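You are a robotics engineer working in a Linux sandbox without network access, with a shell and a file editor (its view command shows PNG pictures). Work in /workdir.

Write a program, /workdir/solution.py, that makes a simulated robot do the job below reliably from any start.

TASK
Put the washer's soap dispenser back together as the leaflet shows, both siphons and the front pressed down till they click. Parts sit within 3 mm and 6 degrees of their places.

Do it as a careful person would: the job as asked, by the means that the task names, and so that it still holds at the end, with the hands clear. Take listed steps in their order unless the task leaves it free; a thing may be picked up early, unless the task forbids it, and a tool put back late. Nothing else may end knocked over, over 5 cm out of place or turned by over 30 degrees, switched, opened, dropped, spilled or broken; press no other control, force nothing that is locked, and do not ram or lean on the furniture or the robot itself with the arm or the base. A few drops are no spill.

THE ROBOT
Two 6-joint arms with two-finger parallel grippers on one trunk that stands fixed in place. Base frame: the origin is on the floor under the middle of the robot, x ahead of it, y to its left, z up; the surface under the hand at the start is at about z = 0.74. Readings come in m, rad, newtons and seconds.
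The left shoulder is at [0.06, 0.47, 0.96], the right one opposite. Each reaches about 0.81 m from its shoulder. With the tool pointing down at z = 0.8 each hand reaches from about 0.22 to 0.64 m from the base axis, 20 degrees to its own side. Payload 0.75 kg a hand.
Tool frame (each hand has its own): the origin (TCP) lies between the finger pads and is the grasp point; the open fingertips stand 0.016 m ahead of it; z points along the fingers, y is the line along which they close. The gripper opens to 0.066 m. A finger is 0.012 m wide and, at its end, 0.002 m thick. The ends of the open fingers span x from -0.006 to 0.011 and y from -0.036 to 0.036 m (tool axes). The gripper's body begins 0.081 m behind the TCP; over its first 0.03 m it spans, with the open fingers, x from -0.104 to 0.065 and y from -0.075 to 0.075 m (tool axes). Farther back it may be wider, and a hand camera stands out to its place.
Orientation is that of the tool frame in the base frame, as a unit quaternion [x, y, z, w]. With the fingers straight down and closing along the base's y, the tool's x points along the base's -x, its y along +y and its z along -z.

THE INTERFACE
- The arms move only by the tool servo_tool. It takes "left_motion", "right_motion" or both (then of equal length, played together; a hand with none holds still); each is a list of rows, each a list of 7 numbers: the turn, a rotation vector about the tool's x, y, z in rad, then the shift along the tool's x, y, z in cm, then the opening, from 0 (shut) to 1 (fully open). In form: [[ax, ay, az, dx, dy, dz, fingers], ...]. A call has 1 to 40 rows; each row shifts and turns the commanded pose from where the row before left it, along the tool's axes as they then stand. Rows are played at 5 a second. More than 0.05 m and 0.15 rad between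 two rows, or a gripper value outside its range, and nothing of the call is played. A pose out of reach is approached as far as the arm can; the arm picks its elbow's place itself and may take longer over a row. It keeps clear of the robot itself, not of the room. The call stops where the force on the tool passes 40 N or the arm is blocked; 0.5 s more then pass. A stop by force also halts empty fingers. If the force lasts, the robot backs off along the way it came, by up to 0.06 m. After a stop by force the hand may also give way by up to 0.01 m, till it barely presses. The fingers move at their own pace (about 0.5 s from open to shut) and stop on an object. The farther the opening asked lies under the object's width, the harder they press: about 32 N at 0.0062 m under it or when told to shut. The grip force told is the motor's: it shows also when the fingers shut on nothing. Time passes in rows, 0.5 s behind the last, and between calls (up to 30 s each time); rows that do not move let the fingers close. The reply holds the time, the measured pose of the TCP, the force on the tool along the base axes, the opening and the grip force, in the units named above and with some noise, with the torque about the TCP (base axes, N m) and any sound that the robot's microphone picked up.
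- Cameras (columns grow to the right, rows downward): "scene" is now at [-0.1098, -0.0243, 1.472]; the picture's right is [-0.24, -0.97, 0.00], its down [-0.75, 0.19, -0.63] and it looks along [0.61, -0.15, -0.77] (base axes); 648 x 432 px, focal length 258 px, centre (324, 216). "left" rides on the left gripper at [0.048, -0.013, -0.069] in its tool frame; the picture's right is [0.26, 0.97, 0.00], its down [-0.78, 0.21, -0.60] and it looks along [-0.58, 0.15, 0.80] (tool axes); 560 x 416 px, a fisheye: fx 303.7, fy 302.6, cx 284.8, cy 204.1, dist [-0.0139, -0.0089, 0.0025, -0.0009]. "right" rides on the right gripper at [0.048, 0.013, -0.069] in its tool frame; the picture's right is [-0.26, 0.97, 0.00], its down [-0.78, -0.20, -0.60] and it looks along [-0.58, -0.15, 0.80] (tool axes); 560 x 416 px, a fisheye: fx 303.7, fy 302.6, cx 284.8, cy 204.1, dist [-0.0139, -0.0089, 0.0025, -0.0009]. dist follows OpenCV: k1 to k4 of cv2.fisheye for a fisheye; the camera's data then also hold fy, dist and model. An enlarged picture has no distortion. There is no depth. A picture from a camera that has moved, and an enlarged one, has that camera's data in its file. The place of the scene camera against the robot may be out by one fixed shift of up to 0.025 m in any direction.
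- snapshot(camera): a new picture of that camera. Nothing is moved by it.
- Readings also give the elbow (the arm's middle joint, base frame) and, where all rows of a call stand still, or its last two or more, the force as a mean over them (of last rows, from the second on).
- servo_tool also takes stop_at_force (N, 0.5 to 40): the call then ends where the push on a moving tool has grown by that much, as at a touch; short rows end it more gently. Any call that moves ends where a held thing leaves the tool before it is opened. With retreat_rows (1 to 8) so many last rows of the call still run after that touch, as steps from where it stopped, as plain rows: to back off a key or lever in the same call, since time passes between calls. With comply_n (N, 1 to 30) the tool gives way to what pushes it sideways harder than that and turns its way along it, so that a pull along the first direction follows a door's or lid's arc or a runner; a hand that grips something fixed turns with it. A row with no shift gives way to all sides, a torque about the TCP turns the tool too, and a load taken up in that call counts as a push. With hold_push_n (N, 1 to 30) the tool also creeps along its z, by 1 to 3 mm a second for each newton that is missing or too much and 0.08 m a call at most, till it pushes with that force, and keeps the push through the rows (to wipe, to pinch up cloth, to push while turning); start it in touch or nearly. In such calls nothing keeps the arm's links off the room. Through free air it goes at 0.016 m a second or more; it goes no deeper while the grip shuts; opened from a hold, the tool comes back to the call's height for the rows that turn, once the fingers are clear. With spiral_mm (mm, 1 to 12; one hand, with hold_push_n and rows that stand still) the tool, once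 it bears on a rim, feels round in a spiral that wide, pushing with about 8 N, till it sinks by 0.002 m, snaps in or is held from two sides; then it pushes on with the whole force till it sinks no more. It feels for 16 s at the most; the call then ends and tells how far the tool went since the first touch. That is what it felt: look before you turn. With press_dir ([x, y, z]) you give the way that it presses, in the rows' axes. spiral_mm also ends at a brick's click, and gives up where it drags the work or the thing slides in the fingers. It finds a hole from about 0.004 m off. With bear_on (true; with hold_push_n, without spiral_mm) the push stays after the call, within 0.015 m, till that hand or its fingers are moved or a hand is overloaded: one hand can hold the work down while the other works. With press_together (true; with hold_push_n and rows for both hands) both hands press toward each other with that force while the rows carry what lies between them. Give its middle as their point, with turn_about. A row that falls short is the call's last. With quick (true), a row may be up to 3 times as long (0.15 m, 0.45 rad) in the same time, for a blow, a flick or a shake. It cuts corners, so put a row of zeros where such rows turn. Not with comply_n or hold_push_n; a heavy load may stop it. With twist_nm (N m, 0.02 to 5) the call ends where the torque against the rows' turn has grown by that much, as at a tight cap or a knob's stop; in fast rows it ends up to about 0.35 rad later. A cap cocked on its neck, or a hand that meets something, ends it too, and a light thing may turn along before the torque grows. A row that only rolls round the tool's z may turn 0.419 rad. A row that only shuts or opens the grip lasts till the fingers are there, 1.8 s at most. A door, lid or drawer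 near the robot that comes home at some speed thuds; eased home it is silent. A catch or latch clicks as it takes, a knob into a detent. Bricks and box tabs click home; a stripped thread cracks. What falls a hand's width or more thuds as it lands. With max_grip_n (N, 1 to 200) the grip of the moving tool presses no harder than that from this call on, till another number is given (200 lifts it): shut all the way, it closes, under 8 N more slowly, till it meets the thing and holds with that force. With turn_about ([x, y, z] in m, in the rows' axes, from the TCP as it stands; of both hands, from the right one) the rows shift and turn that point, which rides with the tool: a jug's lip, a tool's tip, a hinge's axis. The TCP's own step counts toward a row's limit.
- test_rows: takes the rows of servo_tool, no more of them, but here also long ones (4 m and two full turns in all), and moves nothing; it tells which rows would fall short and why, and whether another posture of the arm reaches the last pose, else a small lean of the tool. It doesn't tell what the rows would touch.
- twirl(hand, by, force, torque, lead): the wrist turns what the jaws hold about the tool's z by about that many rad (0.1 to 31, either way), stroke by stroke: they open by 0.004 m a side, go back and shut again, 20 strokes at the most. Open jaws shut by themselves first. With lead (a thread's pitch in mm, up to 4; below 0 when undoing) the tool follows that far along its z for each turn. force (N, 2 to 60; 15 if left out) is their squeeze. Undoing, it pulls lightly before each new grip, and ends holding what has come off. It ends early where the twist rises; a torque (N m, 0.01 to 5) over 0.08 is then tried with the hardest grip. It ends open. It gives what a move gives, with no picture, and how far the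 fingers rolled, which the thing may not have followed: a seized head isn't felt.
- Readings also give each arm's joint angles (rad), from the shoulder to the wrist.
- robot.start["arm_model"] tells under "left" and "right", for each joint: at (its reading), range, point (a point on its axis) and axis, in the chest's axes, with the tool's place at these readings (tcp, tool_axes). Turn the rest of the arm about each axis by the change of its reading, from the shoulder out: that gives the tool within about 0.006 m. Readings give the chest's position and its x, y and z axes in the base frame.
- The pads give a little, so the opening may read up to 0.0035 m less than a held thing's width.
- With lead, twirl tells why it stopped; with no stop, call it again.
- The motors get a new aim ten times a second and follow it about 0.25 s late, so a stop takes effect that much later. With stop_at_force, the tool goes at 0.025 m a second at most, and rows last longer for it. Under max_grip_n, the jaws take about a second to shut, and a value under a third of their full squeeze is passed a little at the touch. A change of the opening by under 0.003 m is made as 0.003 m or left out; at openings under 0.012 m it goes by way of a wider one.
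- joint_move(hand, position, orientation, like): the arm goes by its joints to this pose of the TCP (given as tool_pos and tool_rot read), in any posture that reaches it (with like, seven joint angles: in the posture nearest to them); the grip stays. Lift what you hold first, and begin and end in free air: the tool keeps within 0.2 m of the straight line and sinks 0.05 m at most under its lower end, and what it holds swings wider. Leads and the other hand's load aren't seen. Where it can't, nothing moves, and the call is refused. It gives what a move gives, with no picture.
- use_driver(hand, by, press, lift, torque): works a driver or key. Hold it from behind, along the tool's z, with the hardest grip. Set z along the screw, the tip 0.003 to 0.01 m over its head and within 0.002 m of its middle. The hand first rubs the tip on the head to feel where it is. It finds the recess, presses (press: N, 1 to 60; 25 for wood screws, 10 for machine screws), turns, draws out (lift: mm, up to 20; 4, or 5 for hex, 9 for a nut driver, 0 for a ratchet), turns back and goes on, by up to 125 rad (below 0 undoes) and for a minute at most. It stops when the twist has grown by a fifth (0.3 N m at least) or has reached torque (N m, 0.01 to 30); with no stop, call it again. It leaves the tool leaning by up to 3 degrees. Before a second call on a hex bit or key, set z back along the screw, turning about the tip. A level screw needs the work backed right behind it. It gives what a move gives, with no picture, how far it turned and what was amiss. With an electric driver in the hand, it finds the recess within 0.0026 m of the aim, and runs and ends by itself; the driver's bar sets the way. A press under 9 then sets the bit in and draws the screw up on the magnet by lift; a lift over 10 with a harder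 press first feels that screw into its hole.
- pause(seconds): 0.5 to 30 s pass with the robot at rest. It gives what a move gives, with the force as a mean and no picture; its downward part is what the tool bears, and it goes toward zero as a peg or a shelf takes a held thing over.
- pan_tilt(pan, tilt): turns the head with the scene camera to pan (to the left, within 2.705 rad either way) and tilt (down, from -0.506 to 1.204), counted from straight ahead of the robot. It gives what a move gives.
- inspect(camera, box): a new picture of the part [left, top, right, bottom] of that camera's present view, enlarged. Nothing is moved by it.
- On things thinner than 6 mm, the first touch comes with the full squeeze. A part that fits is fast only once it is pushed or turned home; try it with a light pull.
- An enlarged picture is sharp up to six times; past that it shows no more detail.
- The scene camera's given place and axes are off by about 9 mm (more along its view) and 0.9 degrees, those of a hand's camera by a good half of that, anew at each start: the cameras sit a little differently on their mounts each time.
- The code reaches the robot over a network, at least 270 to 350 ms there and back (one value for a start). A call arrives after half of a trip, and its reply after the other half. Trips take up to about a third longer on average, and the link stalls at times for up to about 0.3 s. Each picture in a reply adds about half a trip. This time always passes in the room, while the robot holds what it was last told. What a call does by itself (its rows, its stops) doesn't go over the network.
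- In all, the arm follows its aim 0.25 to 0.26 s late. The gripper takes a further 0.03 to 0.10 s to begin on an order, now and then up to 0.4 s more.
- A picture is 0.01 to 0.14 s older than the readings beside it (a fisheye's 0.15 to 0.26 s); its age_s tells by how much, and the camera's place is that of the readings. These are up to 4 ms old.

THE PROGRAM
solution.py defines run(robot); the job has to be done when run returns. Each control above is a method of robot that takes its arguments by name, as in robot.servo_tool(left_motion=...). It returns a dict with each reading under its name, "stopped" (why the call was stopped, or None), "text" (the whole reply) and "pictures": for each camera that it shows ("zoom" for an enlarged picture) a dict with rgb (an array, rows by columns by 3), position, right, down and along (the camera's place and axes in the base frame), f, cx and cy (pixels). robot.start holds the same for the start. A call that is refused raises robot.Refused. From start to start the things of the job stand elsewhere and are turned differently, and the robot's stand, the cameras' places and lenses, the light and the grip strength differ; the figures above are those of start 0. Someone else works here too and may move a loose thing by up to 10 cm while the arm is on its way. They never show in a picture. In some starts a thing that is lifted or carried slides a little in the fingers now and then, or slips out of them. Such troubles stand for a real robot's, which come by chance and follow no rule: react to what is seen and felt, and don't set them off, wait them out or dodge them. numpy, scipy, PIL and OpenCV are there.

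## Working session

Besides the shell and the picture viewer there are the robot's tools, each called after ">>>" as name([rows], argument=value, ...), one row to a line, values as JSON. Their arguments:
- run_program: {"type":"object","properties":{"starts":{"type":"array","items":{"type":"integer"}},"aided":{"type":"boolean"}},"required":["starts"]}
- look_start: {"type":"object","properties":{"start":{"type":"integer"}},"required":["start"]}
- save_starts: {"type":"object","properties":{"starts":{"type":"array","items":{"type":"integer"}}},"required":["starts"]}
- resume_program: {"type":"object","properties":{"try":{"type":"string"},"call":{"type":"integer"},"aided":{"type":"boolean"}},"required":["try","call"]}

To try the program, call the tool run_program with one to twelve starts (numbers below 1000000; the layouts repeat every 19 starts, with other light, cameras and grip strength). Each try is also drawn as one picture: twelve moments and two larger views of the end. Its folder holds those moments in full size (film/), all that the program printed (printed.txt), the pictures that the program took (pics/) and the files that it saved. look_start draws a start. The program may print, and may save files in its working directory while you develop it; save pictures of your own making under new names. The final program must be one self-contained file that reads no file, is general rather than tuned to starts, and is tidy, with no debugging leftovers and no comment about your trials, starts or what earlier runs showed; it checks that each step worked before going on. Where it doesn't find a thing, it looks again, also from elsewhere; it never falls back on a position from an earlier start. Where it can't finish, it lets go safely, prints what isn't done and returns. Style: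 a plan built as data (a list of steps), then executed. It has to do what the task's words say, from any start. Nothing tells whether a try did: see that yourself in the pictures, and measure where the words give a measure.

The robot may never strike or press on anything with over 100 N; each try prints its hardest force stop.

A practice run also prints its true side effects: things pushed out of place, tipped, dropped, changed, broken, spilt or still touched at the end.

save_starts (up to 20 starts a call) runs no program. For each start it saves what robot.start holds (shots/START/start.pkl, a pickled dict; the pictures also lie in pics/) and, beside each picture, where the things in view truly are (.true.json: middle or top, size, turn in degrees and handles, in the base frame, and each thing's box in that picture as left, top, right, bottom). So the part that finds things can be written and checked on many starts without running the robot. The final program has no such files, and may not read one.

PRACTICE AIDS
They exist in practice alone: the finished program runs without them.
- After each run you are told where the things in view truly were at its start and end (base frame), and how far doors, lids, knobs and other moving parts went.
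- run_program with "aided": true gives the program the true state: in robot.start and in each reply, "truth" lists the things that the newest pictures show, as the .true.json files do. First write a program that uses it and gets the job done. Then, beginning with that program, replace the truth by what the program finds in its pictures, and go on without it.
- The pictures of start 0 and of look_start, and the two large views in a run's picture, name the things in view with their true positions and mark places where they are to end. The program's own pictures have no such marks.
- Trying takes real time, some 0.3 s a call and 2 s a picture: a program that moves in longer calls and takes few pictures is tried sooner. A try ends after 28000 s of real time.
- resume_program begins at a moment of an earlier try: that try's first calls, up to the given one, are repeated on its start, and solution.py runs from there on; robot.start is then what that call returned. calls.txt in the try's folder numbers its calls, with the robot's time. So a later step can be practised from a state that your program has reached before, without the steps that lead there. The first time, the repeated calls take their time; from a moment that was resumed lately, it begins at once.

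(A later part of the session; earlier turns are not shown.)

```bash
cd /workdir/dev; cat dbg.py; cat lib.py
```

```text
# ================================================================ development hooks
import pickle as _pk, time as _time, traceback as _tb
np.set_printoptions(precision=1, suppress=True, linewidth=200)
_LOG = open("log.txt", "w"); _S = dict(n=0, depth=0, t=0, view=None, items=[], job=None, tag="")
_NAME = {id(s): n for n, s in SHAPES.items()}
def _log(*a): print("%3d %5.0f" % (_S["n"], _S["t"]), "  " * _S["depth"] + " ".join(str(x) for x in a), file=_LOG, flush=True)
def _f(d): return "%s mm %s deg" % (d[:3] * 1e3, d[3:] / DEG)
def _p(T): return "(%.1f %.1f %.1f) yaw %.1f tilt %.1f" % (*(T[:3, 3] * 1e3), yaw_of(T) / DEG, tilt_of(T) / DEG)
def _flush():
    v = _S["view"]
    if v is None: return
    im = v.rgb[:, :, ::-1]; im = np.ascontiguousarray(np.clip(im * 235 / np.percentile(im, 99), 0, 255).astype("u1"))
    txt = ["%d %s" % (v._n, v._tag)]
    for shape, T, others, q in _S["items"]:
        _, px, _, sg = v.edges(shape, T, others)
        for p in px: cv2.circle(im, tuple(np.rint(p * 16).astype(int)), 13, (0, 0, 255) if _NAME.get(id(shape)) == "tray" else (255, 0, 255), -1, cv2.LINE_AA, 4)
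        txt.append("%s %.2f" % (_NAME.get(id(shape), "")[:6], q))
    for c, w in (((0, 0, 0), 3), ((255, 255, 255), 1)): cv2.putText(im, " ".join(txt), (5, 18), 0, .55, c, w)
    cv2.imwrite("v%03d.jpg" % v._n, im, [cv2.IMWRITE_JPEG_QUALITY, 85])
    with open("views.pkl", "ab") as f: _pk.dump((cv2.imencode(".png", v.rgb.astype("u1"))[1], v.f, v.centre, v._n, v._tag, v.camera, np.packbits(v.hidden), v._calls, [(_NAME.get(id(s)), T, [(_NAME[id(a)], b) for a, b in o], q) for s, T, o, q in _S["items"]]), f)
    _S["view"] = None
_vi = View.__init__
def _init(self, p):
    _flush(); _vi(self, p); self._n, self._tag, self._calls, self._in = _S["n"], _S["tag"], [], 0; _S["view"], _S["items"] = self, []
View.__init__ = _init
_find, _fit = View.find, View.fit
def _findw(self, shape, guess, *a, **k):
    self._in += 1; t = _time.process_time(); F = _find(self, shape, guess, *a, **k); self._in -= 1
    back = inv(self.camera); self._calls.append((_NAME[id(shape)], guess, a[:4], {**k, **{o: [(_NAME[id(s)], T) for s, T in (a[i] if len(a) > i else k.get(o, ()))] for i, o in ((4, "others"), (5, "riders"))}}))
    if _S.get("quiet"): return F
    others = a[4] if len(a) > 4 else k.get("others", ())
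    if self is _S["view"]: _S["items"].append((shape, back @ F.T, [(s, back @ T) for s, T in others], F.quality))
    _log("find", _NAME[id(shape)], "q%.2f m%.1f" % (F.quality, F.merit), _p(F.T), "d", _f(gap(guess, F.T)), "%.1fs" % (_time.process_time() - t)); return F
def _fitw(self, shape, start, belief, others=(), **k):
    F = _fit(self, shape, start, belief, others, **k)
    if not self._in and id(shape) in _NAME:
        _S["fits"].append((shape, F.T, others, F.quality))
    return F
View.find = _findw
View.fit = lambda self, shape, start, belief, others=(), blurs=(3, 2, 1.2, 1.2), riders=(): _fitw(self, shape, start, belief, others, blurs=blurs, riders=riders)
def _wrap(cls, name, after):
    f = getattr(cls, name)
    def g(self, *a, **k):
        n = _S["n"]; r = f(self, *a, **k); _log(name, after(self, a, k, r, _S["n"] - n)); return r
    setattr(cls, name, g)
_wrap(Arm, "move", lambda s, a, k, r, n: "%s bend %.2f miss %s" % (_p(a[0] @ DOWN), s.q[2], _f(gap(a[0], s.tool))))
_wrap(Arm, "settle", lambda s, a, k, r, n: "x%d bend %.2f miss %s" % (n, s.q[2], _f(gap(a[0], s.tool))))
_wrap(Arm, "shift", lambda s, a, k, r, n: "%s short %s F %s" % (np.array(a[0]) * 1e3, r * 1e3, s.force))
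_wrap(Arm, "press", lambda s, a, k, r, n: "clicked %s after %d" % (s.clicked, n))
_wrap(Arm, "_bear", lambda s, a, k, r, n: "%.0f N: %s F %s clicks %d w %.1f" % (a[0], _p(s.tool @ DOWN), s.force, s.clicked, s.width * 1e3))
_wrap(Arm, "grip", lambda s, a, k, r, n: "%.1f -> %.1f" % (a[0] * 1e3, s.width * 1e3))
_wrap(Arm, "find_fingers", lambda s, a, k, r, n: "%.2f %s" % (s.sureness, s.eye[:3, 3] * 1e3))
_wrap(Arm, "level", lambda s, a, k, r, n: "bias %s" % (s.bias[3:] / DEG))
_fo = Arm._follow
def _follow(self, *legs):
    _fo(self, *legs)
    with open("joints.pkl", "ab") as f: _pk.dump((_S["n"], self.side, len(legs), [np.array(l) for l in legs], self.q, self.sag, self.way, self.force), f)
Arm._follow = _follow
_S["fits"] = []; _sl = Job.see_load
def _see_load(self, view):
    _S["fits"].clear(); before = self.held
    try: _sl(self, view)
    finally:
        fs = _S["fits"]; it = max(fs, key=lambda it: it[3] + .08 * (it is fs[0])); _S["items"].append(it)
        _log("fit", self.load, "q%.2f first %.2f" % (it[3], fs[0][3]), "d", _f(gap(before, self.held)))
Job.see_load = _see_load
_scan = Job.scan
def _scanw(self, view, name, *a, **k):
    _S["quiet"] = True; t = _time.process_time()
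    try: R = _scan(self, view, name, *a, **k)
    finally: _S["quiet"] = False
    for F in R[:3] if isinstance(R, list) else [R]: _log("find", name, "q%.2f m%.2f" % (F.quality, F.merit), _p(F.T), "scan %.1fs" % (_time.process_time() - t))
    F = R[0] if isinstance(R, list) else R
    if view is _S["view"]: _S["items"].append((SHAPES[name], inv(view.camera) @ F.T, [], F.quality))
    return R
Job.scan = _scanw
_refit = Job.refit
def _refitw(self, *a, **k):
    was = _S.get("quiet"); _S["quiet"] = True
    try: return _refit(self, *a, **k)
    finally: _S["quiet"] = was
Job.refit = _refitw
_wrap(Job, "second_look", lambda s, a, k, r, n: " ".join("%.2f t%.0f" % (l, tilt_of(T) / DEG) for l, T in sorted(r, key=lambda o: -o[0])[:8]))
_sweep = Arm.sweep
def _sweepw(self, *a):
    r = _sweep(self, *a); _log("sweep", r and (len(r), self.q, r[-1])); return r
Arm.sweep = _sweepw
def _rel(job, name):
    T = inv(job.where["tray"] @ PARTS[name].seat) @ job.grip.arm.tool @ job.held
    if T[0, 0] < 0: T = T @ flat(0, 0, 0, np.pi)
    return "off seat " + _f(gap(np.eye(4), T)) + " pads " + _f(gap(np.eye(4), inv(job.held) @ pose(PADS)))[:20]
_wrap(Job, "see_both", lambda s, a, k, r, n: _rel(s, s.load))
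_wrap(Job, "off_seat", lambda s, a, k, r, n: "%s %s" % (a[0], _f(r)))
_wrap(Job, "line_up", lambda s, a, k, r, n: "%d calls" % n)
_wrap(Job, "choose", lambda s, a, k, r, n: r and "%s tab %s thick %.1f hold %s tool %s" % (r.arm.side, r.by_tab, r.thick * 1e3, r.hold[:3, 3] * 1e3, _p(s.where[a[0]] @ r.hold @ DOWN)))
_wrap(Job, "setting", lambda s, a, k, r, n: "%s tool %s" % (_p(r), _p(r @ inv(s.held) @ DOWN)))
_wrap(Job, "watch_front", lambda s, a, k, r, n: "%s w %.1f" % (_p(s.grip.arm.tool @ s.held), s.grip.arm.width * 1e3))
_wrap(Job, "hand_over", lambda s, a, k, r, n: "done")
def _step(name):
    f = getattr(Job, name)
    def g(self, *a, **k):
        _S["job"] = self; _S["tag"] = " ".join([name, *[x for x in a if isinstance(x, str)]]); _log("==", _S["tag"])
        if _S["depth"] == 0:
            with open("state%03d.pkl" % _S["n"], "wb") as o: _pk.dump((name, [x if isinstance(x, str) else (str(x), x.lost) for x in a], _state(self), _S.get("step")), o)
            if name != "recover": _S["step"] = (name, *a)
        _S["depth"] += 1
        try: return f(self, *a, **k)
        except Trouble as e: _log("!! TROUBLE", e); raise
        finally: _S["depth"] -= 1
    setattr(Job, name, g)
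def _state(job):
    plain = lambda o: {k: v for k, v in vars(o).items() if k not in ("robot", "chain")}
    return {k: plain(v) if isinstance(v, (Arm, Head)) else (v.arm.side, *v[1:]) if isinstance(v, Grip) else [T for _, T in v] if k == "racks" else v for k, v in vars(job).items()}
for _n in {s[0] for s in PLAN} - {"clear_away"} | {"recover"}: _step(_n)
class _Robot:
    def __init__(self, r): self._r, self.start, self.Refused = r, r.start, r.Refused
    def __getattr__(self, name):
        def call(**k):
            r = getattr(self._r, name)(**k); _S["n"] += 1; _S["t"] = r.get("time", _S["t"])
            extra = [l for l in r["text"].splitlines() if not l.startswith(("time", "left_", "right_", "chest", "head", "left joints", "right joints", "stops so far"))]
            if name == "servo_tool" and extra: _log("   >", " | ".join(extra)[:260])
            return r
        return call
_run = run
def run(robot):
    try:
        if _RESUME:
            import base64, zlib
            start, n, (name, a, state, step) = _pk.loads(zlib.decompress(base64.b64decode(_RESUME)))
            r = _Robot(robot); r.start = start; _S["n"] = n
            with open("start.pkl", "wb") as o: _pk.dump(start, o)
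            for side in ("left", "right", "scene"): start["pictures"][side]["rgb"] = np.zeros(start["pictures"][side]["rgb"], "u1")
            def init(job, robot):
                job.left, job.right, job.head = Arm(r, "left"), Arm(r, "right"), object.__new__(Head); job.head.robot = r
                for k, v in state.items():
                    if k in ("left", "right", "head"): vars(getattr(job, k)).update(v)
                    elif k == "grip" and v: job.grip = Grip(getattr(job, v[0]), *v[1:])
                    else: setattr(job, k, v)
                if "racks" not in state: job.racks = [(RACKS[n], flat(x, y, .006, 0)) for n, x, y in (("bleach siphon", -.015, -.044), ("softener siphon", -.015, .044), ("divider", .058, 0), ("front", .132, 0))]
                else: job.racks = [(RACKS[n], T) for n, T in zip(RACKS, job.racks)]
                if name == "recover": _S["step"] = step; job.recover(Trouble(*a[0]))
            Job.__init__ = init
            del PLAN[:PLAN.index(step if name == "recover" else (name, *a))]
            _run(r)
        else:
            with open("start.pkl", "wb") as o: _pk.dump({**{k: v for k, v in robot.start.items() if k != "truth"}, "pictures": {k: {**v, "rgb": v["rgb"].shape} for k, v in robot.start["pictures"].items()}}, o)
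            _run(_Robot(robot))
    except Exception: _log(_tb.format_exc()); print(_tb.format_exc()[-600:])
    finally: _flush()
import os,pickle
D=os.path.dirname(os.path.abspath(__file__))
for _f in ('p1_geom','p2_shape','p3_view','p4_chain','p5_arm','p6_things','p7_job'): exec(compile(open(f'{D}/{_f}.py').read(),_f,'exec'))
def draw(v,items,s=1.0,gain=None,txt=''):
    im=v.rgb[:,:,::-1]; im=np.clip(im*(gain or 235/np.percentile(im,99)),0,255).astype('u1')
    im=cv2.resize(im,None,fx=s,fy=s,interpolation=cv2.INTER_CUBIC)
    for it in items:
        pl,px,n,sg=v.edges(it[0],it[1],it[2] if len(it)>2 else ())
        for p,g in zip(px,sg): cv2.circle(im,tuple(np.rint(((p+.5)*s-.5)*16).astype(int)),int(16*.9),(0,0,255) if g else (255,0,255),-1,cv2.LINE_AA,4)
    cv2.putText(im,txt,(5,16),0,.5,(0,0,0),3);cv2.putText(im,txt,(5,16),0,.5,(255,255,255),1)
    return im
def sheet(ims,out,cols=4):
    h=max(i.shape[0] for i in ims);w=max(i.shape[1] for i in ims)
    ims=[np.pad(i,((0,h-i.shape[0]),(0,w-i.shape[1]),(0,0))) for i in ims]
    while len(ims)%cols: ims.append(ims[0]*0)
    cv2.imwrite(out,np.vstack([np.hstack(ims[i:i+cols]) for i in range(0,len(ims),cols)]))
np.set_printoptions(precision=2,suppress=True,linewidth=170)
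def fmt(d): return f'{d[:3]*1e3} mm {d[3:]/DEG} deg'
def rd(r,h): return pose(r[h+'_tool_pos'],Rotation.from_quat(r[h+'_tool_rot']).as_rotvec())
def unfish(c,f=450,n=560):
    u,v=np.meshgrid(np.arange(n),np.arange(n)); x=(u+.5-n/2)/f; y=(v+.5-n/2)/f; r=np.hypot(x,y); t=np.arctan(r); k=c['dist']; td=t*(1+k[0]*t**2+k[1]*t**4+k[2]*t**6+k[3]*t**8)
    im=cv2.remap(c['rgb'],(c['cx']-.5+c['f']*td*x/r).astype('f4'),(c['cy']-.5+c['fy']*td*y/r).astype('f4'),cv2.INTER_CUBIC)
    return {**c,'rgb':im,'f':f,'cx':n/2,'cy':n/2}
import json,glob
def views(run):
    """{n: (View, calls, items)} of a run"""
    run=sorted(glob.glob('/workdir/runs/'+run+'*'))[0]; rec=[]
    with open(run+'/views.pkl','rb') as f:
        while True:
            try: rec.append(pickle.load(f))
            except EOFError: break
    out={}
    for png,f,c,n,tag,cam,hid,calls,items in rec:
        v=View(dict(rgb=cv2.imdecode(png,1),f=f,cx=c[0]+.5,cy=c[1]+.5,right=cam[:3,0],down=cam[:3,1],along=cam[:3,2],position=cam[:3,3])); v.tag=tag
        v.hidden=np.unpackbits(hid)[:v.hidden.size].reshape(v.hidden.shape).copy()
        out[n]=v,[(SHAPES[s],g,a,{**k,**{w:[(SHAPES[o],T) for o,T in k.get(w,())] for w in ('others','riders')}}) for s,g,a,k in calls],[(SHAPES.get(s),T,[(SHAPES[o],U) for o,U in oo],q) for s,T,oo,q in items]
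    return out
```

```bash
cd /workdir/dev; cat p6_things.py; sed -n 1,400p p7_job.py
```

```text
# ---------------------------------------------------------------- the dispenser (sizes in mm, z = 0 at each thing's foot)

def walls(a, b, thick, z0, z1, radius):
    """Four walls round a rectangle with half sides a and b."""
    return [(-a, a, b - thick, b, z0, z1, radius), (-a, a, -b, thick - b, z0, z1, radius),
            (-a, thick - a, thick - b, b - thick, z0, z1, radius), (a - thick, a, thick - b, b - thick, z0, z1, radius)]


def siphon(colour, half_length):
    return Shape(colour, [(-half_length, half_length, -24, 24, 34.7, 37, .4), (-13.8, 13.8, -3, 3, 37, 56, .9)],
                 [(0, 0, 7, 0, 34.7)], step=1.5)


SHAPES = {
    "tray": Shape("white", [(-125, 125, -60, 60, 0, 4.2, .4), *walls(125, 60, 3, 4.2, 50, .4), (-122, 122, 2, 5, 4.2, 50, .4),
                            (-31.5, -28.5, 5, 57, 4.2, 50, .4), (38.5, 41.5, 5, 57, 4.2, 50, .4),
                            (-125, 111, 60, 64, 40.5, 43.7, .4), (-125, 111, -64, -60, 40.5, 43.7, .4),
                            *[(x, x + 3, y, y + 3.6, 4.2, 46, .2) for x in (-24.9, -18.1) for y in (-57, -1.6)]],
                  [(5, 31, 3.65, 4.2, 36.3), (78, 31, 3.65, 4.2, 36.3)], step=3),
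    "board": Shape("grey", [(-180, 180, -90, 90, 0, 6, .5)], step=4),
    "insert": Shape("yellow", [(-43.5, 43.5, -24.5, 24.5, 0, 30, 3), *walls(43.5, 24.5, 2.7, 30, 37, 0), *walls(43.5, 24.5, 2.7, 37, 40, .9),
                               (-3, 3, -21.8, 21.8, 30.5, 40, .8), (-3, 3, -12.8, 12.8, 40, 64, .9)], step=1.5, corner=6.5, draft=1.7),
    "bleach siphon": siphon("green", 24),
    "softener siphon": siphon("blue", 31),
    "divider": Shape("blue", [(-1.6, 1.6, -26.5, 26.5, 0, 2.5, .5), (-1.6, 1.6, -29, 29, 2.5, 44.4, .5), (-3, 3, -13.8, 13.8, 44.4, 64, .9)], step=1.5),
    "front": Shape("white", [(-5, 13, -80, 80, 0, 80, 3.2), *[(-13, -5, y - 13.2, y + 13.2, 50.5, 53.7, .4) for y in (-43.1, 43.1)],
                            *[(-13, -10.4, y - 13.2, y + 13.2, 27.6, 50.5, .4) for y in (-43.1, 43.1)]], step=4, least=6),
}
BAR = Shape("grey", [(13.6, 13.9, -44, 44, 9, 31.5, .1)])       # printed on the front's face

# What a part stands on or in on the board.
PEG = Shape("grey", [(-3.5, 3.5, -3.5, 3.5, 0, 18, .1)])
RACKS = {"bleach siphon": PEG, "softener siphon": PEG, "divider": Shape("grey", [(-5.5, 5.5, -20, 20, 0, 12, .1)]),
         "front": Shape("grey", [(-9, 17, -24, 24, 0, 14, .1)], step=4)}


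class Part:
    """How a part is held and where it belongs. Lengths in mm, angles in degrees."""

    def __init__(self, seat, tab, thick, tips, lean, way, within, spots=(), clicks=False, turns=(0, 180), edge_on=False):
        self.seat = pose(np.array(seat) * MM)               # in the tray's frame
        self.tab = flat(tab[0] * MM, 0, 0, tab[1] * DEG)    # the fingers close along its y
        self.thick, self.tips = thick * MM, tips * MM       # what lies between the pads, and the height of the fingertips
        self.lean = lean * DEG                              # the best lean of the hand
        self.way = np.array(way) * MM                       # the way in, counted from the seat; it begins in free air
        self.within = within * MM                           # how exactly it has to begin
        self.clicks, self.turns = clicks, np.array(turns) * DEG
        self.edge_on = edge_on                              # the holding hand sees too little of it, so the other one watches
        # Where else to take it once it has toppled: a point, the axis that the fingers close along, what lies between them.
        self.spots = [(pose(np.array(point) * MM, ACROSS[axis]), span * MM) for point, axis, span in spots]

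    def gap(self, A, B):
        """The gap between two poses of the part, whichever way round it is."""
        return min((gap(A @ flat(0, 0, 0, turn), B) for turn in self.turns), key=lambda miss: np.linalg.norm(miss[3:]))


def straight(*heights):
    return [(0, 0, z) for z in heights]


ACROSS = {"x": (0, 0, np.pi / 2), "y": (0, 0, 0), "z": (np.pi / 2, 0, 0)}
BY_THE_BODY = ([((x, 0, z), "y", 45) for x in (-28, 0, 28) for z in (9, 20)]
               + [((x, y, 20), "z", 40) for x in (-30, 30) for y in (-19, 19)] + [((x, 0, 20), "z", 40) for x in (-38, 38)])
BY_THE_STEM = [((0, 0, z), axis, 14) for z in (9, 17) for axis in "xy"]
BY_THE_EDGES = [((0, 0, z), "y", 58) for z in (12, 22)] + [((0, y, 16), "x", 3.2) for y in (-21, 0, 21)]

# The front goes down outside the wall, comes up against it, and feels from side to side for its hooks to drop in.
HOOK_ON = [(14, 0, 42), (4, 0, 37), (-2, 0, 27), (-2.5, 0, 18), (-3, 2.5, 17.5), (-3.5, -2.5, 17), (-3.5, 0, 16), (-3.5, 0, 8), (-3.5, 0, 0)]

PARTS = {
    "insert": Part((-76.75, 31, 4.2), (0, 90), 6, 41, -20, straight(49, 37, 25, 12, 0), 1.3, BY_THE_BODY),
    "bleach siphon": Part((5, 31, 7), (0, 0), 6, 39, -15, straight(32.5, 22, 11, 0), .9, BY_THE_STEM, clicks=True),
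    "softener siphon": Part((78, 31, 7), (0, 0), 6, 39, -15, straight(32.5, 22, 11, 0), .9, BY_THE_STEM, clicks=True),
    "divider": Part((-20, -27.5, 4.2), (0, 0), 27.6, 46.5, -15, straight(49, 37, 25, 12, 0), 1.1, BY_THE_EDGES),
    "front": Part((130.3, 0, 0), (4, 90), 18, 59, 0, HOOK_ON, 1.3, clicks=True, turns=(0,), edge_on=True),
}


# ---------------------------------------------------------------- the job

TABLE = 0.74
FARTHEST = .6                       # how far ahead a part may be looked for; beyond lies the leaflet
CLEAR = TABLE + .108                # a height that is clear of everything on the table
LOW = TABLE + .048                  # and one that is clear of the empty board's pegs
TOPPLED = 25 * DEG                  # a part that tilts more does not stand
GAPE = 18 * MM                      # how much wider than a thing the fingers open to take it
FEEL = [(0, 0), (1.5, 0), (0, 1.5), (-1.5, 0), (0, -1.5), (3, 0), (0, 3), (-3, 0), (0, -3), (3, 0), (0, 0)]     # mm
PARK = {"left": flat(.42, .33, 1.02, 0) @ DOWN, "right": flat(.42, -.38, 1.02, 0) @ DOWN}
# How the tray stands by the board: where its front end points, how far its middle is from the board's edge, and
# between which x. End on, the front is put on in the middle of the table and not at its edge.
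STANDS = {"alongside": (np.pi, .076, (.372, .372)), "end on": (-np.pi / 2, .165, (.35, .4))}
MEETING = (.38, -.02, .97)          # where one hand passes a part to the other
UP = np.array([0, 0, 1.])
SOMEWHAT_LIKE, VERY_LIKE = 1.5, 2.1  # likenesses that are worth a closer look, and that end a search

# A way to take a thing: the tool's pose and the direction that it comes from, both in the thing's frame, then what
# lies between the pads and by how much that may differ.
Grip = collections.namedtuple("Grip", "arm hold up thick by_tab play", defaults=(False, 0))


def pinch(height, yaw=0.0, lean=0.0):
    """The tool's pose with its pads round the z axis and its fingertips down to that height."""
    tips = (-7 * MM * np.sin(lean), 0, height + 4.8 * MM * abs(np.sin(lean)))
    return flat(0, 0, 0, yaw) @ pose(tips) @ DOWN @ pose(turn=(0, lean, 0)) @ pose(-TIPS)


def opening(thick):
    return min(thick + GAPE, Arm.FULL_WIDTH)


def box_round(middle, reach):
    """The corners of a flat box on the table."""
    return np.array([(middle[0] + x, middle[1] + y, TABLE + z) for x in (-reach[0], reach[0]) for y in (-reach[1], reach[1]) for z in (0, .06)])


def lying(name):
    """Turns that topple a part, spread over the ways in which it can lie."""
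    if name == "front":
        return [pose(turn=(0, tilt * DEG, 0)) for tilt in (-90, -65, -42, 50, 90)]
    return [pose(turn=(0, tilt, 0)) @ flat(0, 0, 0, yaw) for tilt in np.array([25, 47, 67, 90, 115, 143, 170]) * DEG
            for yaw in np.linspace(0, np.pi, 2 * int(3.6 * np.sin(tilt) + .5), endpoint=False)]


def lookalikes(name, T):
    """Poses in which a toppled part looks much the same: turned round on the spot, or with its bulk kept in place."""
    shape = SHAPES[name]
    yield nudge(T @ pose(shape.middle), np.r_[0, 0, 0, 0, 0, np.pi]) @ pose(-shape.middle)
    for turn in np.eye(3) if name == "front" else np.array([(1, 0, 0), (0, 0, .5), (.707, .707, 0)]):
        yield T @ pose(shape.bulk, np.pi * turn) @ pose(-shape.bulk)


def best(options):
    return max(options, key=lambda option: option[0], default=(None, None))[1]


class Job:
    """What is known of the table, and the steps of the plan."""

    def __init__(self, robot):
        self.left, self.right, self.head = Arm(robot, "left"), Arm(robot, "right"), Head(robot)
        self.where = {}     # the pose of each thing, as last seen
        self.board = None   # and of the draining board
        self.racks = []     # the pegs and racks on the board, each with its pose there
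        self.stand = None   # how the tray is to stand
        self.seated = []    # the parts that are in the tray
        self.load = None    # the part in a hand
        self.grip = None    # how it was taken
        self.held = None    # its pose in the tool's frame
        self.picked = None  # its pose where it was picked up
        self.failed = []    # the tool's poses at which taking a part has not worked

    def other_arm(self, arm):
        return self.left if arm is self.right else self.right

    def carries(self, arm):
        return bool(self.load) and arm is self.grip.arm

    def loose(self):
        return [name for name in PARTS if name not in self.seated + [self.load]]

    # ---- looking

    def others(self, name):
        """The things that may hide the named one or be in the way."""
        return [(SHAPES[other], T) for other, T in self.where.items() if other not in [name] + self.seated * (name == "tray")]

    def riders(self, name, T):
        """What shows on a thing at that pose, besides its own edges."""
        if name == "front" and tilt_of(T) > TOPPLED:
            return [(BAR, np.eye(4))]
        return [(SHAPES[part], PARTS[part].seat) for part in self.seated if name == "tray"]

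    def found(self, name, T):
        self.where[name] = T
        if name == "tray":
            self.where.update({part: T @ PARTS[part].seat for part in self.seated})

    def upright(self, view, name, middle, reach):
        """The best fit of a thing that stands within reach of a spot, turned any way."""
        shape = SHAPES[name]
        if name == "tray":
            guess = flat(*middle, TABLE, 0)
            return view.find(shape, guess, reach, np.pi, rise=.03, tip=DEG, riders=self.riders(name, guess), tries=6)
        return surest(view.find(shape, flat(*middle, TABLE + 4 * MM, yaw), reach, np.pi / 2, 5 * MM, (4 if name == "insert" else 1) * DEG,
                                [(SHAPES["tray"], self.where["tray"])], tries=6)
                      for yaw in (np.pi / 2, -np.pi / 2)[:3 - len(PARTS[name].turns)])

    def refit(self, view, name, T, swing=6 * DEG, tip=3 * DEG, reach=25 * MM, tries=4):
        """The best fit near a pose, marked down where the part cannot be."""
        fit = view.find(SHAPES[name], T, reach, swing, 14 * MM, tip, [(SHAPES["tray"], self.where["tray"])], self.riders(name, T), tries, True)
        doubt = 2 * (fit.T[0, 3] > FARTHEST)
        if name == "front" and tilt_of(fit.T) > TOPPLED:
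            # Its face is told by the bar. Toppling turns it about its length, which keeps its direction.
            at = inv(view.camera) @ fit.T
            bar = view.fit(BAR, at, spread(2 * MM, DEG), [(SHAPES[name], at)])
            doubt += 2 * (.5 - bar.quality) * np.isfinite(bar.merit) + .4 * (fit.T[:3, 1] @ self.where.get(name, fit.T)[:3, 1] < 0)
        return fit._replace(merit=fit.merit - doubt)

    def scan(self, view, name, middle, reach):
        """The likeliest few ways in which a part stands or lies within reach of a spot."""
        shape = SHAPES[name]
        fits = [self.refit(view, name, self.upright(view, name, middle, reach).T)]
        spots = [(pixel, view.spot(pixel, TABLE)[:2]) for pixel in view.patches(shape.colour)[1]]
        pixels = [pixel for pixel, spot in spots if np.abs(spot - middle).max() < reach + .05 and spot[0] < FARTHEST]
        for pixel, turn in itertools.product(pixels[:2], lying(name)):
            spot = view.spot(pixel, TABLE + 6 * MM - shape.bottom(turn @ pose(-shape.middle)))
            near, tries = (50 * MM, 6) if name == "front" else (20 * MM, 2)
            fits.append(self.refit(view, name, pose(spot) @ turn @ pose(-shape.middle), np.pi, 10 * DEG, near, tries))
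        kept = []
        for fit in sorted(fits, key=lambda fit: -fit.merit):
            if all(np.linalg.norm(PARTS[name].gap(other.T, fit.T) / np.repeat([.04, 12 * DEG], 3)) > 1 for other in kept):
                kept.append(fit)
        return kept[:5]

    def cover_others(self, view, name):
        """Leave out of a picture the other things of the same colour."""
        for other, T in self.where.items():
            if other != name and SHAPES[other].colour == SHAPES[name].colour:
                fit = view.find(SHAPES[other], T, 30 * MM, 6 * DEG, 12 * MM, 3 * DEG, self.others(other), self.riders(other, T))
                view.cover(apply(inv(view.camera) @ (fit.T if fit.quality > .45 else T), SHAPES[other].corners), 4)
        return view

    def look_down(self, spot, height):
        """A picture of a spot from above, by a free hand; None if none gets there."""
        options = []
        for arm, yaw, lean in itertools.product((self.right, self.left), np.arange(-3, 4) * 30 * DEG, (0, 20 * DEG, 40 * DEG)):
            T = flat(*spot, TABLE, yaw) @ DOWN @ pose(turn=(0, -lean, 0)) @ pose((-height / 8, 0, -height / np.cos(lean / 2)))
            if not self.carries(arm) and arm.room(T) > 0:
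                options.append((min(arm.room(T), .3) - .5 * lean - .1 * abs(yaw) + .1 * (arm is self.right), (arm, T)))
        if options:
            arm, T = best(options)
            arm.grip(Arm.FULL_WIDTH)
            arm.move(T)
            view = arm.look()
            self.park(arm)
            return view

    def views(self, name):
        """Pictures to look for a thing in, each with the middle and the reach of what it covers."""
        if name in self.where:
            spot = self.where[name][:2, 3]
            yield self.head.look(box_round(spot, .15 + SHAPES[name].bounds[1, [0, 0]] / 2)), spot, .15
        for spot in ((.42, -.3), (.42, 0), (.42, .3)):
            yield self.head.look(box_round(spot, (.24, .24))), spot, .22
        for spot in itertools.product((.28, .48), (-.35, -.1, .15)):
            yield self.look_down(spot, .22), spot, .14

    def second_look(self, first, name, fits):
        """Tell from two pictures together how a part lies. Returns the poses that may be right, each with its likeness."""
        shape, options = SHAPES[name], []
        spot = apply(fits[0].T, shape.middle)[:2]
        second = self.cover_others(self.look_down(spot, .11 + 1.3 * shape.bounds[1, 1]) or first, name)
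        poses = [fit.T for fit in fits + self.scan(second, name, spot, .09)]
        poses += [twin for T in poses if tilt_of(T) > TOPPLED for twin in lookalikes(name, T)]
        for T in poses:
            a, b = (self.refit(view, name, T) for view in (first, second))
            likeness = (a.merit + b.merit - np.linalg.norm(gap(a.T, b.T)[3:])) / 2 + .15 * (tilt_of(b.T) < 10 * DEG)
            if b.quality > .45 and likeness > SOMEWHAT_LIKE:
                options.append((likeness, b.T))
        return options

    def search(self, name):
        """Look for a thing from one place after another."""
        options = []
        for view, spot, reach in self.views(name):
            if view and name == "tray":
                fit = self.upright(view, name, spot, reach)
                if fit.quality > .5:
                    return self.found(name, fit.T)
            elif view:
                fits = self.scan(self.cover_others(view, name), name, spot, reach)
                if fits[0].merit > SOMEWHAT_LIKE:
                    options += self.second_look(view, name, fits)
                if any(likeness > VERY_LIKE for likeness, _ in options):
                    break
        if not options:
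            raise Trouble("the %s is not in sight" % name, name)
        self.found(name, best(options))

    def survey(self):
        """Find everything with the scene camera."""
        fit = self.upright(self.head.look(box_round((.41, .12), (.19, .24))), "tray", (.42, .14), .13)
        self.found("tray", fit.T) if fit.quality > .55 else self.search("tray")
        tray = self.where["tray"]
        self.head.shift[2] += TABLE - tray[2, 3]
        self.found("tray", flat(*tray[:2, 3], TABLE, yaw_of(tray)))
        view = self.head.look(box_round((.4, -.27), (.18, .29)))
        board = view.find(SHAPES["board"], flat(.4, -.27, TABLE, -np.pi / 2), .12, .4, tip=DEG).T
        self.board = surest(view.find(SHAPES["board"], board @ pose((x, 0, 0)), .03, .02, tip=DEG) for x in (-.06, 0, .06)).T
        for name in PARTS:
            fit = self.upright(view, name, (.4, -.13 if name == "insert" else -.3), .2)
            self.found(name, fit.T) if fit.quality > .5 else self.search(name)
            view.cover(apply(inv(view.camera) @ self.where[name], SHAPES[name].corners), 2)
        self.racks = [(rack, inv(self.board) @ self.where[name]) for name, rack in RACKS.items()]

    def align_head(self, offset):
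        """A hand has found a part that far from where the scene camera put it: the same goes for the others."""
        if np.linalg.norm(offset) < 40 * MM:
            self.head.shift, self.board = self.head.shift + offset, nudge(self.board, offset)
            self.where.update({name: nudge(self.where[name], offset) for name in self.loose()})

    def find_near(self, view, name, reach, tip=None):
        """Find a thing in a hand's picture within reach of where it was last seen, unless it shows better farther off."""
        shape, guess = SHAPES[name], self.where[name]
        beside = self.others(name), self.riders(name, guess)
        fit = view.find(shape, guess, reach, min(8 * DEG, 4 * reach), min(reach / 2, 12 * MM), tip or min(4 * DEG, 2.6 * reach),
                        *beside, tries=8 if reach > 20 * MM else 4)
        if fit.quality < .55:
            far = view.find(shape, guess, .1, 30 * DEG, 8 * MM, 2 * DEG, *beside)
            fit = far if far.merit > 1.25 * fit.merit else fit
        if fit.quality < (.3 if name in ("tray", self.load) else .4) or np.abs(gap(guess, fit.T)[:3]).max() > 1.3 * reach + 10 * MM:
            raise Trouble("the %s is not where it was" % name, name)
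        return fit.T

    def see(self, arm, name, reach, tip=None):
        """Take a picture of a thing with a hand's camera and find it there."""
        points = apply(self.where[name], [c + d * reach for c in SHAPES[name].corners for d in (-1, 1)])
        return self.find_near(arm.look(None if name == "tray" else points), name, reach, tip)

    # ---- moving

    def over(self, arm, T, height=CLEAR):
        """The pose raised until the fingers and what they hold are at that height or above it."""
        lowest = min(apply(T, TIPS)[2], SHAPES[self.load].bottom(T @ self.held) if self.carries(arm) else np.inf)
        return lifted(T, max(0, height - lowest))

    def rise(self, arm):
        goal = self.over(arm, arm.tool)
        if goal[2, 3] > arm.tool[2, 3] + 5 * MM:
            arm.move(goal, .06)

    def crowding(self, name, shape, T):
        """How many things a shape at that pose comes near to, besides the named one; what it meets counts twice."""
        things = self.others(name) + [(rack, self.board @ at) for rack, at in self.racks]
        return sum(other.meets(shape, inv(at) @ T, margin) for other, at in things for margin in (-2 * MM, 2 * MM))

    def carry(self, T):
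        """Bring the part in the hand to above a pose. The front would tumble far if it fell, so it is kept low where it can be."""
        arm, name = self.grip.arm, self.load
        start, end = (self.over(arm, tool, LOW) for tool in (arm.tool, T @ inv(self.held)))
        way = [nudge(start, s * gap(start, end)) @ self.held for s in np.linspace(0, 1, 30)]
        if name == "front" and abs(gap(start, end)[5]) < 30 * DEG and not any(self.crowding(name, SHAPES[name], at) for at in way):
            arm.move(start, .06)
            arm.move(end, .08)
        else:
            self.rise(arm)
            arm.move(self.over(arm, end))

    def before(self, name, grip, spare):
        """The tool's pose for a grip, drawn back until the fingertips are that far from the thing."""
        depth = (SHAPES[name].corners @ grip.up).max() - apply(grip.hold, TIPS) @ grip.up
        return self.where[name] @ pose(grip.up * (depth + spare)) @ grip.hold

    def vantage(self, name, grip):
        """The tool's pose for a first look at a part, on the way to a grip."""
        return self.over(grip.arm, self.before(name, grip, 42 * MM))

    def take(self, name, grip):
        """Come up to a thing, led by the hand's camera, and shut the fingers on it. Returns its pose in the hand."""
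        arm, side = grip.arm, grip.arm.side
        arm.grip(opening(grip.thick))
        with handling(name):
            for _ in range(4):
                arm.settle(self.before(name, grip, 5 * MM), .8 * MM, PADS)
                self.found(name, self.see(arm, name, 10 * MM))
                up, to_go = self.where[name][:3, :3] @ grip.up, gap(arm.tool, self.where[name] @ grip.hold)[:3]
                if np.linalg.norm(np.cross(to_go, up)) < 1.5 * MM:
                    break
            arm.shift(up * (to_go @ up))
        self.found(name, self.see(arm, name, 5 * MM))
        if np.linalg.norm(gap(arm.tool, self.where[name] @ grip.hold)[:3]) > 6 * MM:
            raise Trouble("the %s hand has not got round the %s" % (side, name))
        held = inv(arm.tool) @ self.where[name]
        arm.grip(0)
        if abs(arm.width - grip.thick) > 2.2 * MM + .06 * grip.thick + grip.play:
            raise Trouble("the %s hand has missed the %s" % (side, name), name)
        return held

    def let_go(self, arm, back=0.0):
        """Open a hand, draw it back that far along its fingers and raise it."""
        arm.grip(arm.width + 15 * MM)
        if self.carries(arm):
            self.where[self.load], self.load = arm.tool @ self.held, None
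        if back:
            arm.shift(-back * arm.tool[:3, 2], .05)
        self.rise(arm)

    def set_down(self, T):
        """Lower the part in the hand onto whatever is there at that pose, and let go."""
        arm = self.grip.arm
        arm.settle(lifted(T, 25 * MM) @ inv(self.held), 3 * MM)
        for _ in range(10):
            short = arm.shift([0, 0, -5 * MM])[2]
            if short < -4 * MM:
                break
        arm.shift([0, 0, -short])
        self.let_go(arm, 35 * MM)

    def park(self, arm):
        """Move a hand out of the way, opening it first unless it carries a part."""
        if arm.opening == 0 and not self.carries(arm):
            self.let_go(arm)
        self.rise(arm)
        if np.linalg.norm(gap(arm.tool, PARK[arm.side])[:3]) > .03:
            arm.move(PARK[arm.side])

    def clear_away(self):
        for arm in sorted((self.left, self.right), key=self.carries):
            self.park(arm)

    def get_ready(self):
        """Park the hands and find the fingers in their cameras, if need be against another background."""
        self.clear_away()
        for arm in (self.left, self.right):
            arm.find_fingers()
            for back in (.13, .18):
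                if arm.sureness < .72:
                    arm.move(nudge(PARK[arm.side], np.array([-back, 0, -back / 2])))
                    arm.find_fingers()
            if not arm.sureness:
                raise Trouble("the %s hand's fingers are not seen" % arm.side)
        self.clear_away()

    def recover(self, trouble):
        """Back off after a trouble, and find again what has gone."""
        lost = [trouble.lost]
        if self.load:
            arm, name = self.grip.arm, self.load
            arm.grip(0)
            if arm.clicked and PARTS[name].clicks:
                self.load = None
                self.seated.append(name)
            elif arm.width < 2 * MM:
                self.where[name], self.load, lost = arm.tool @ self.held, None, lost + [name]
```

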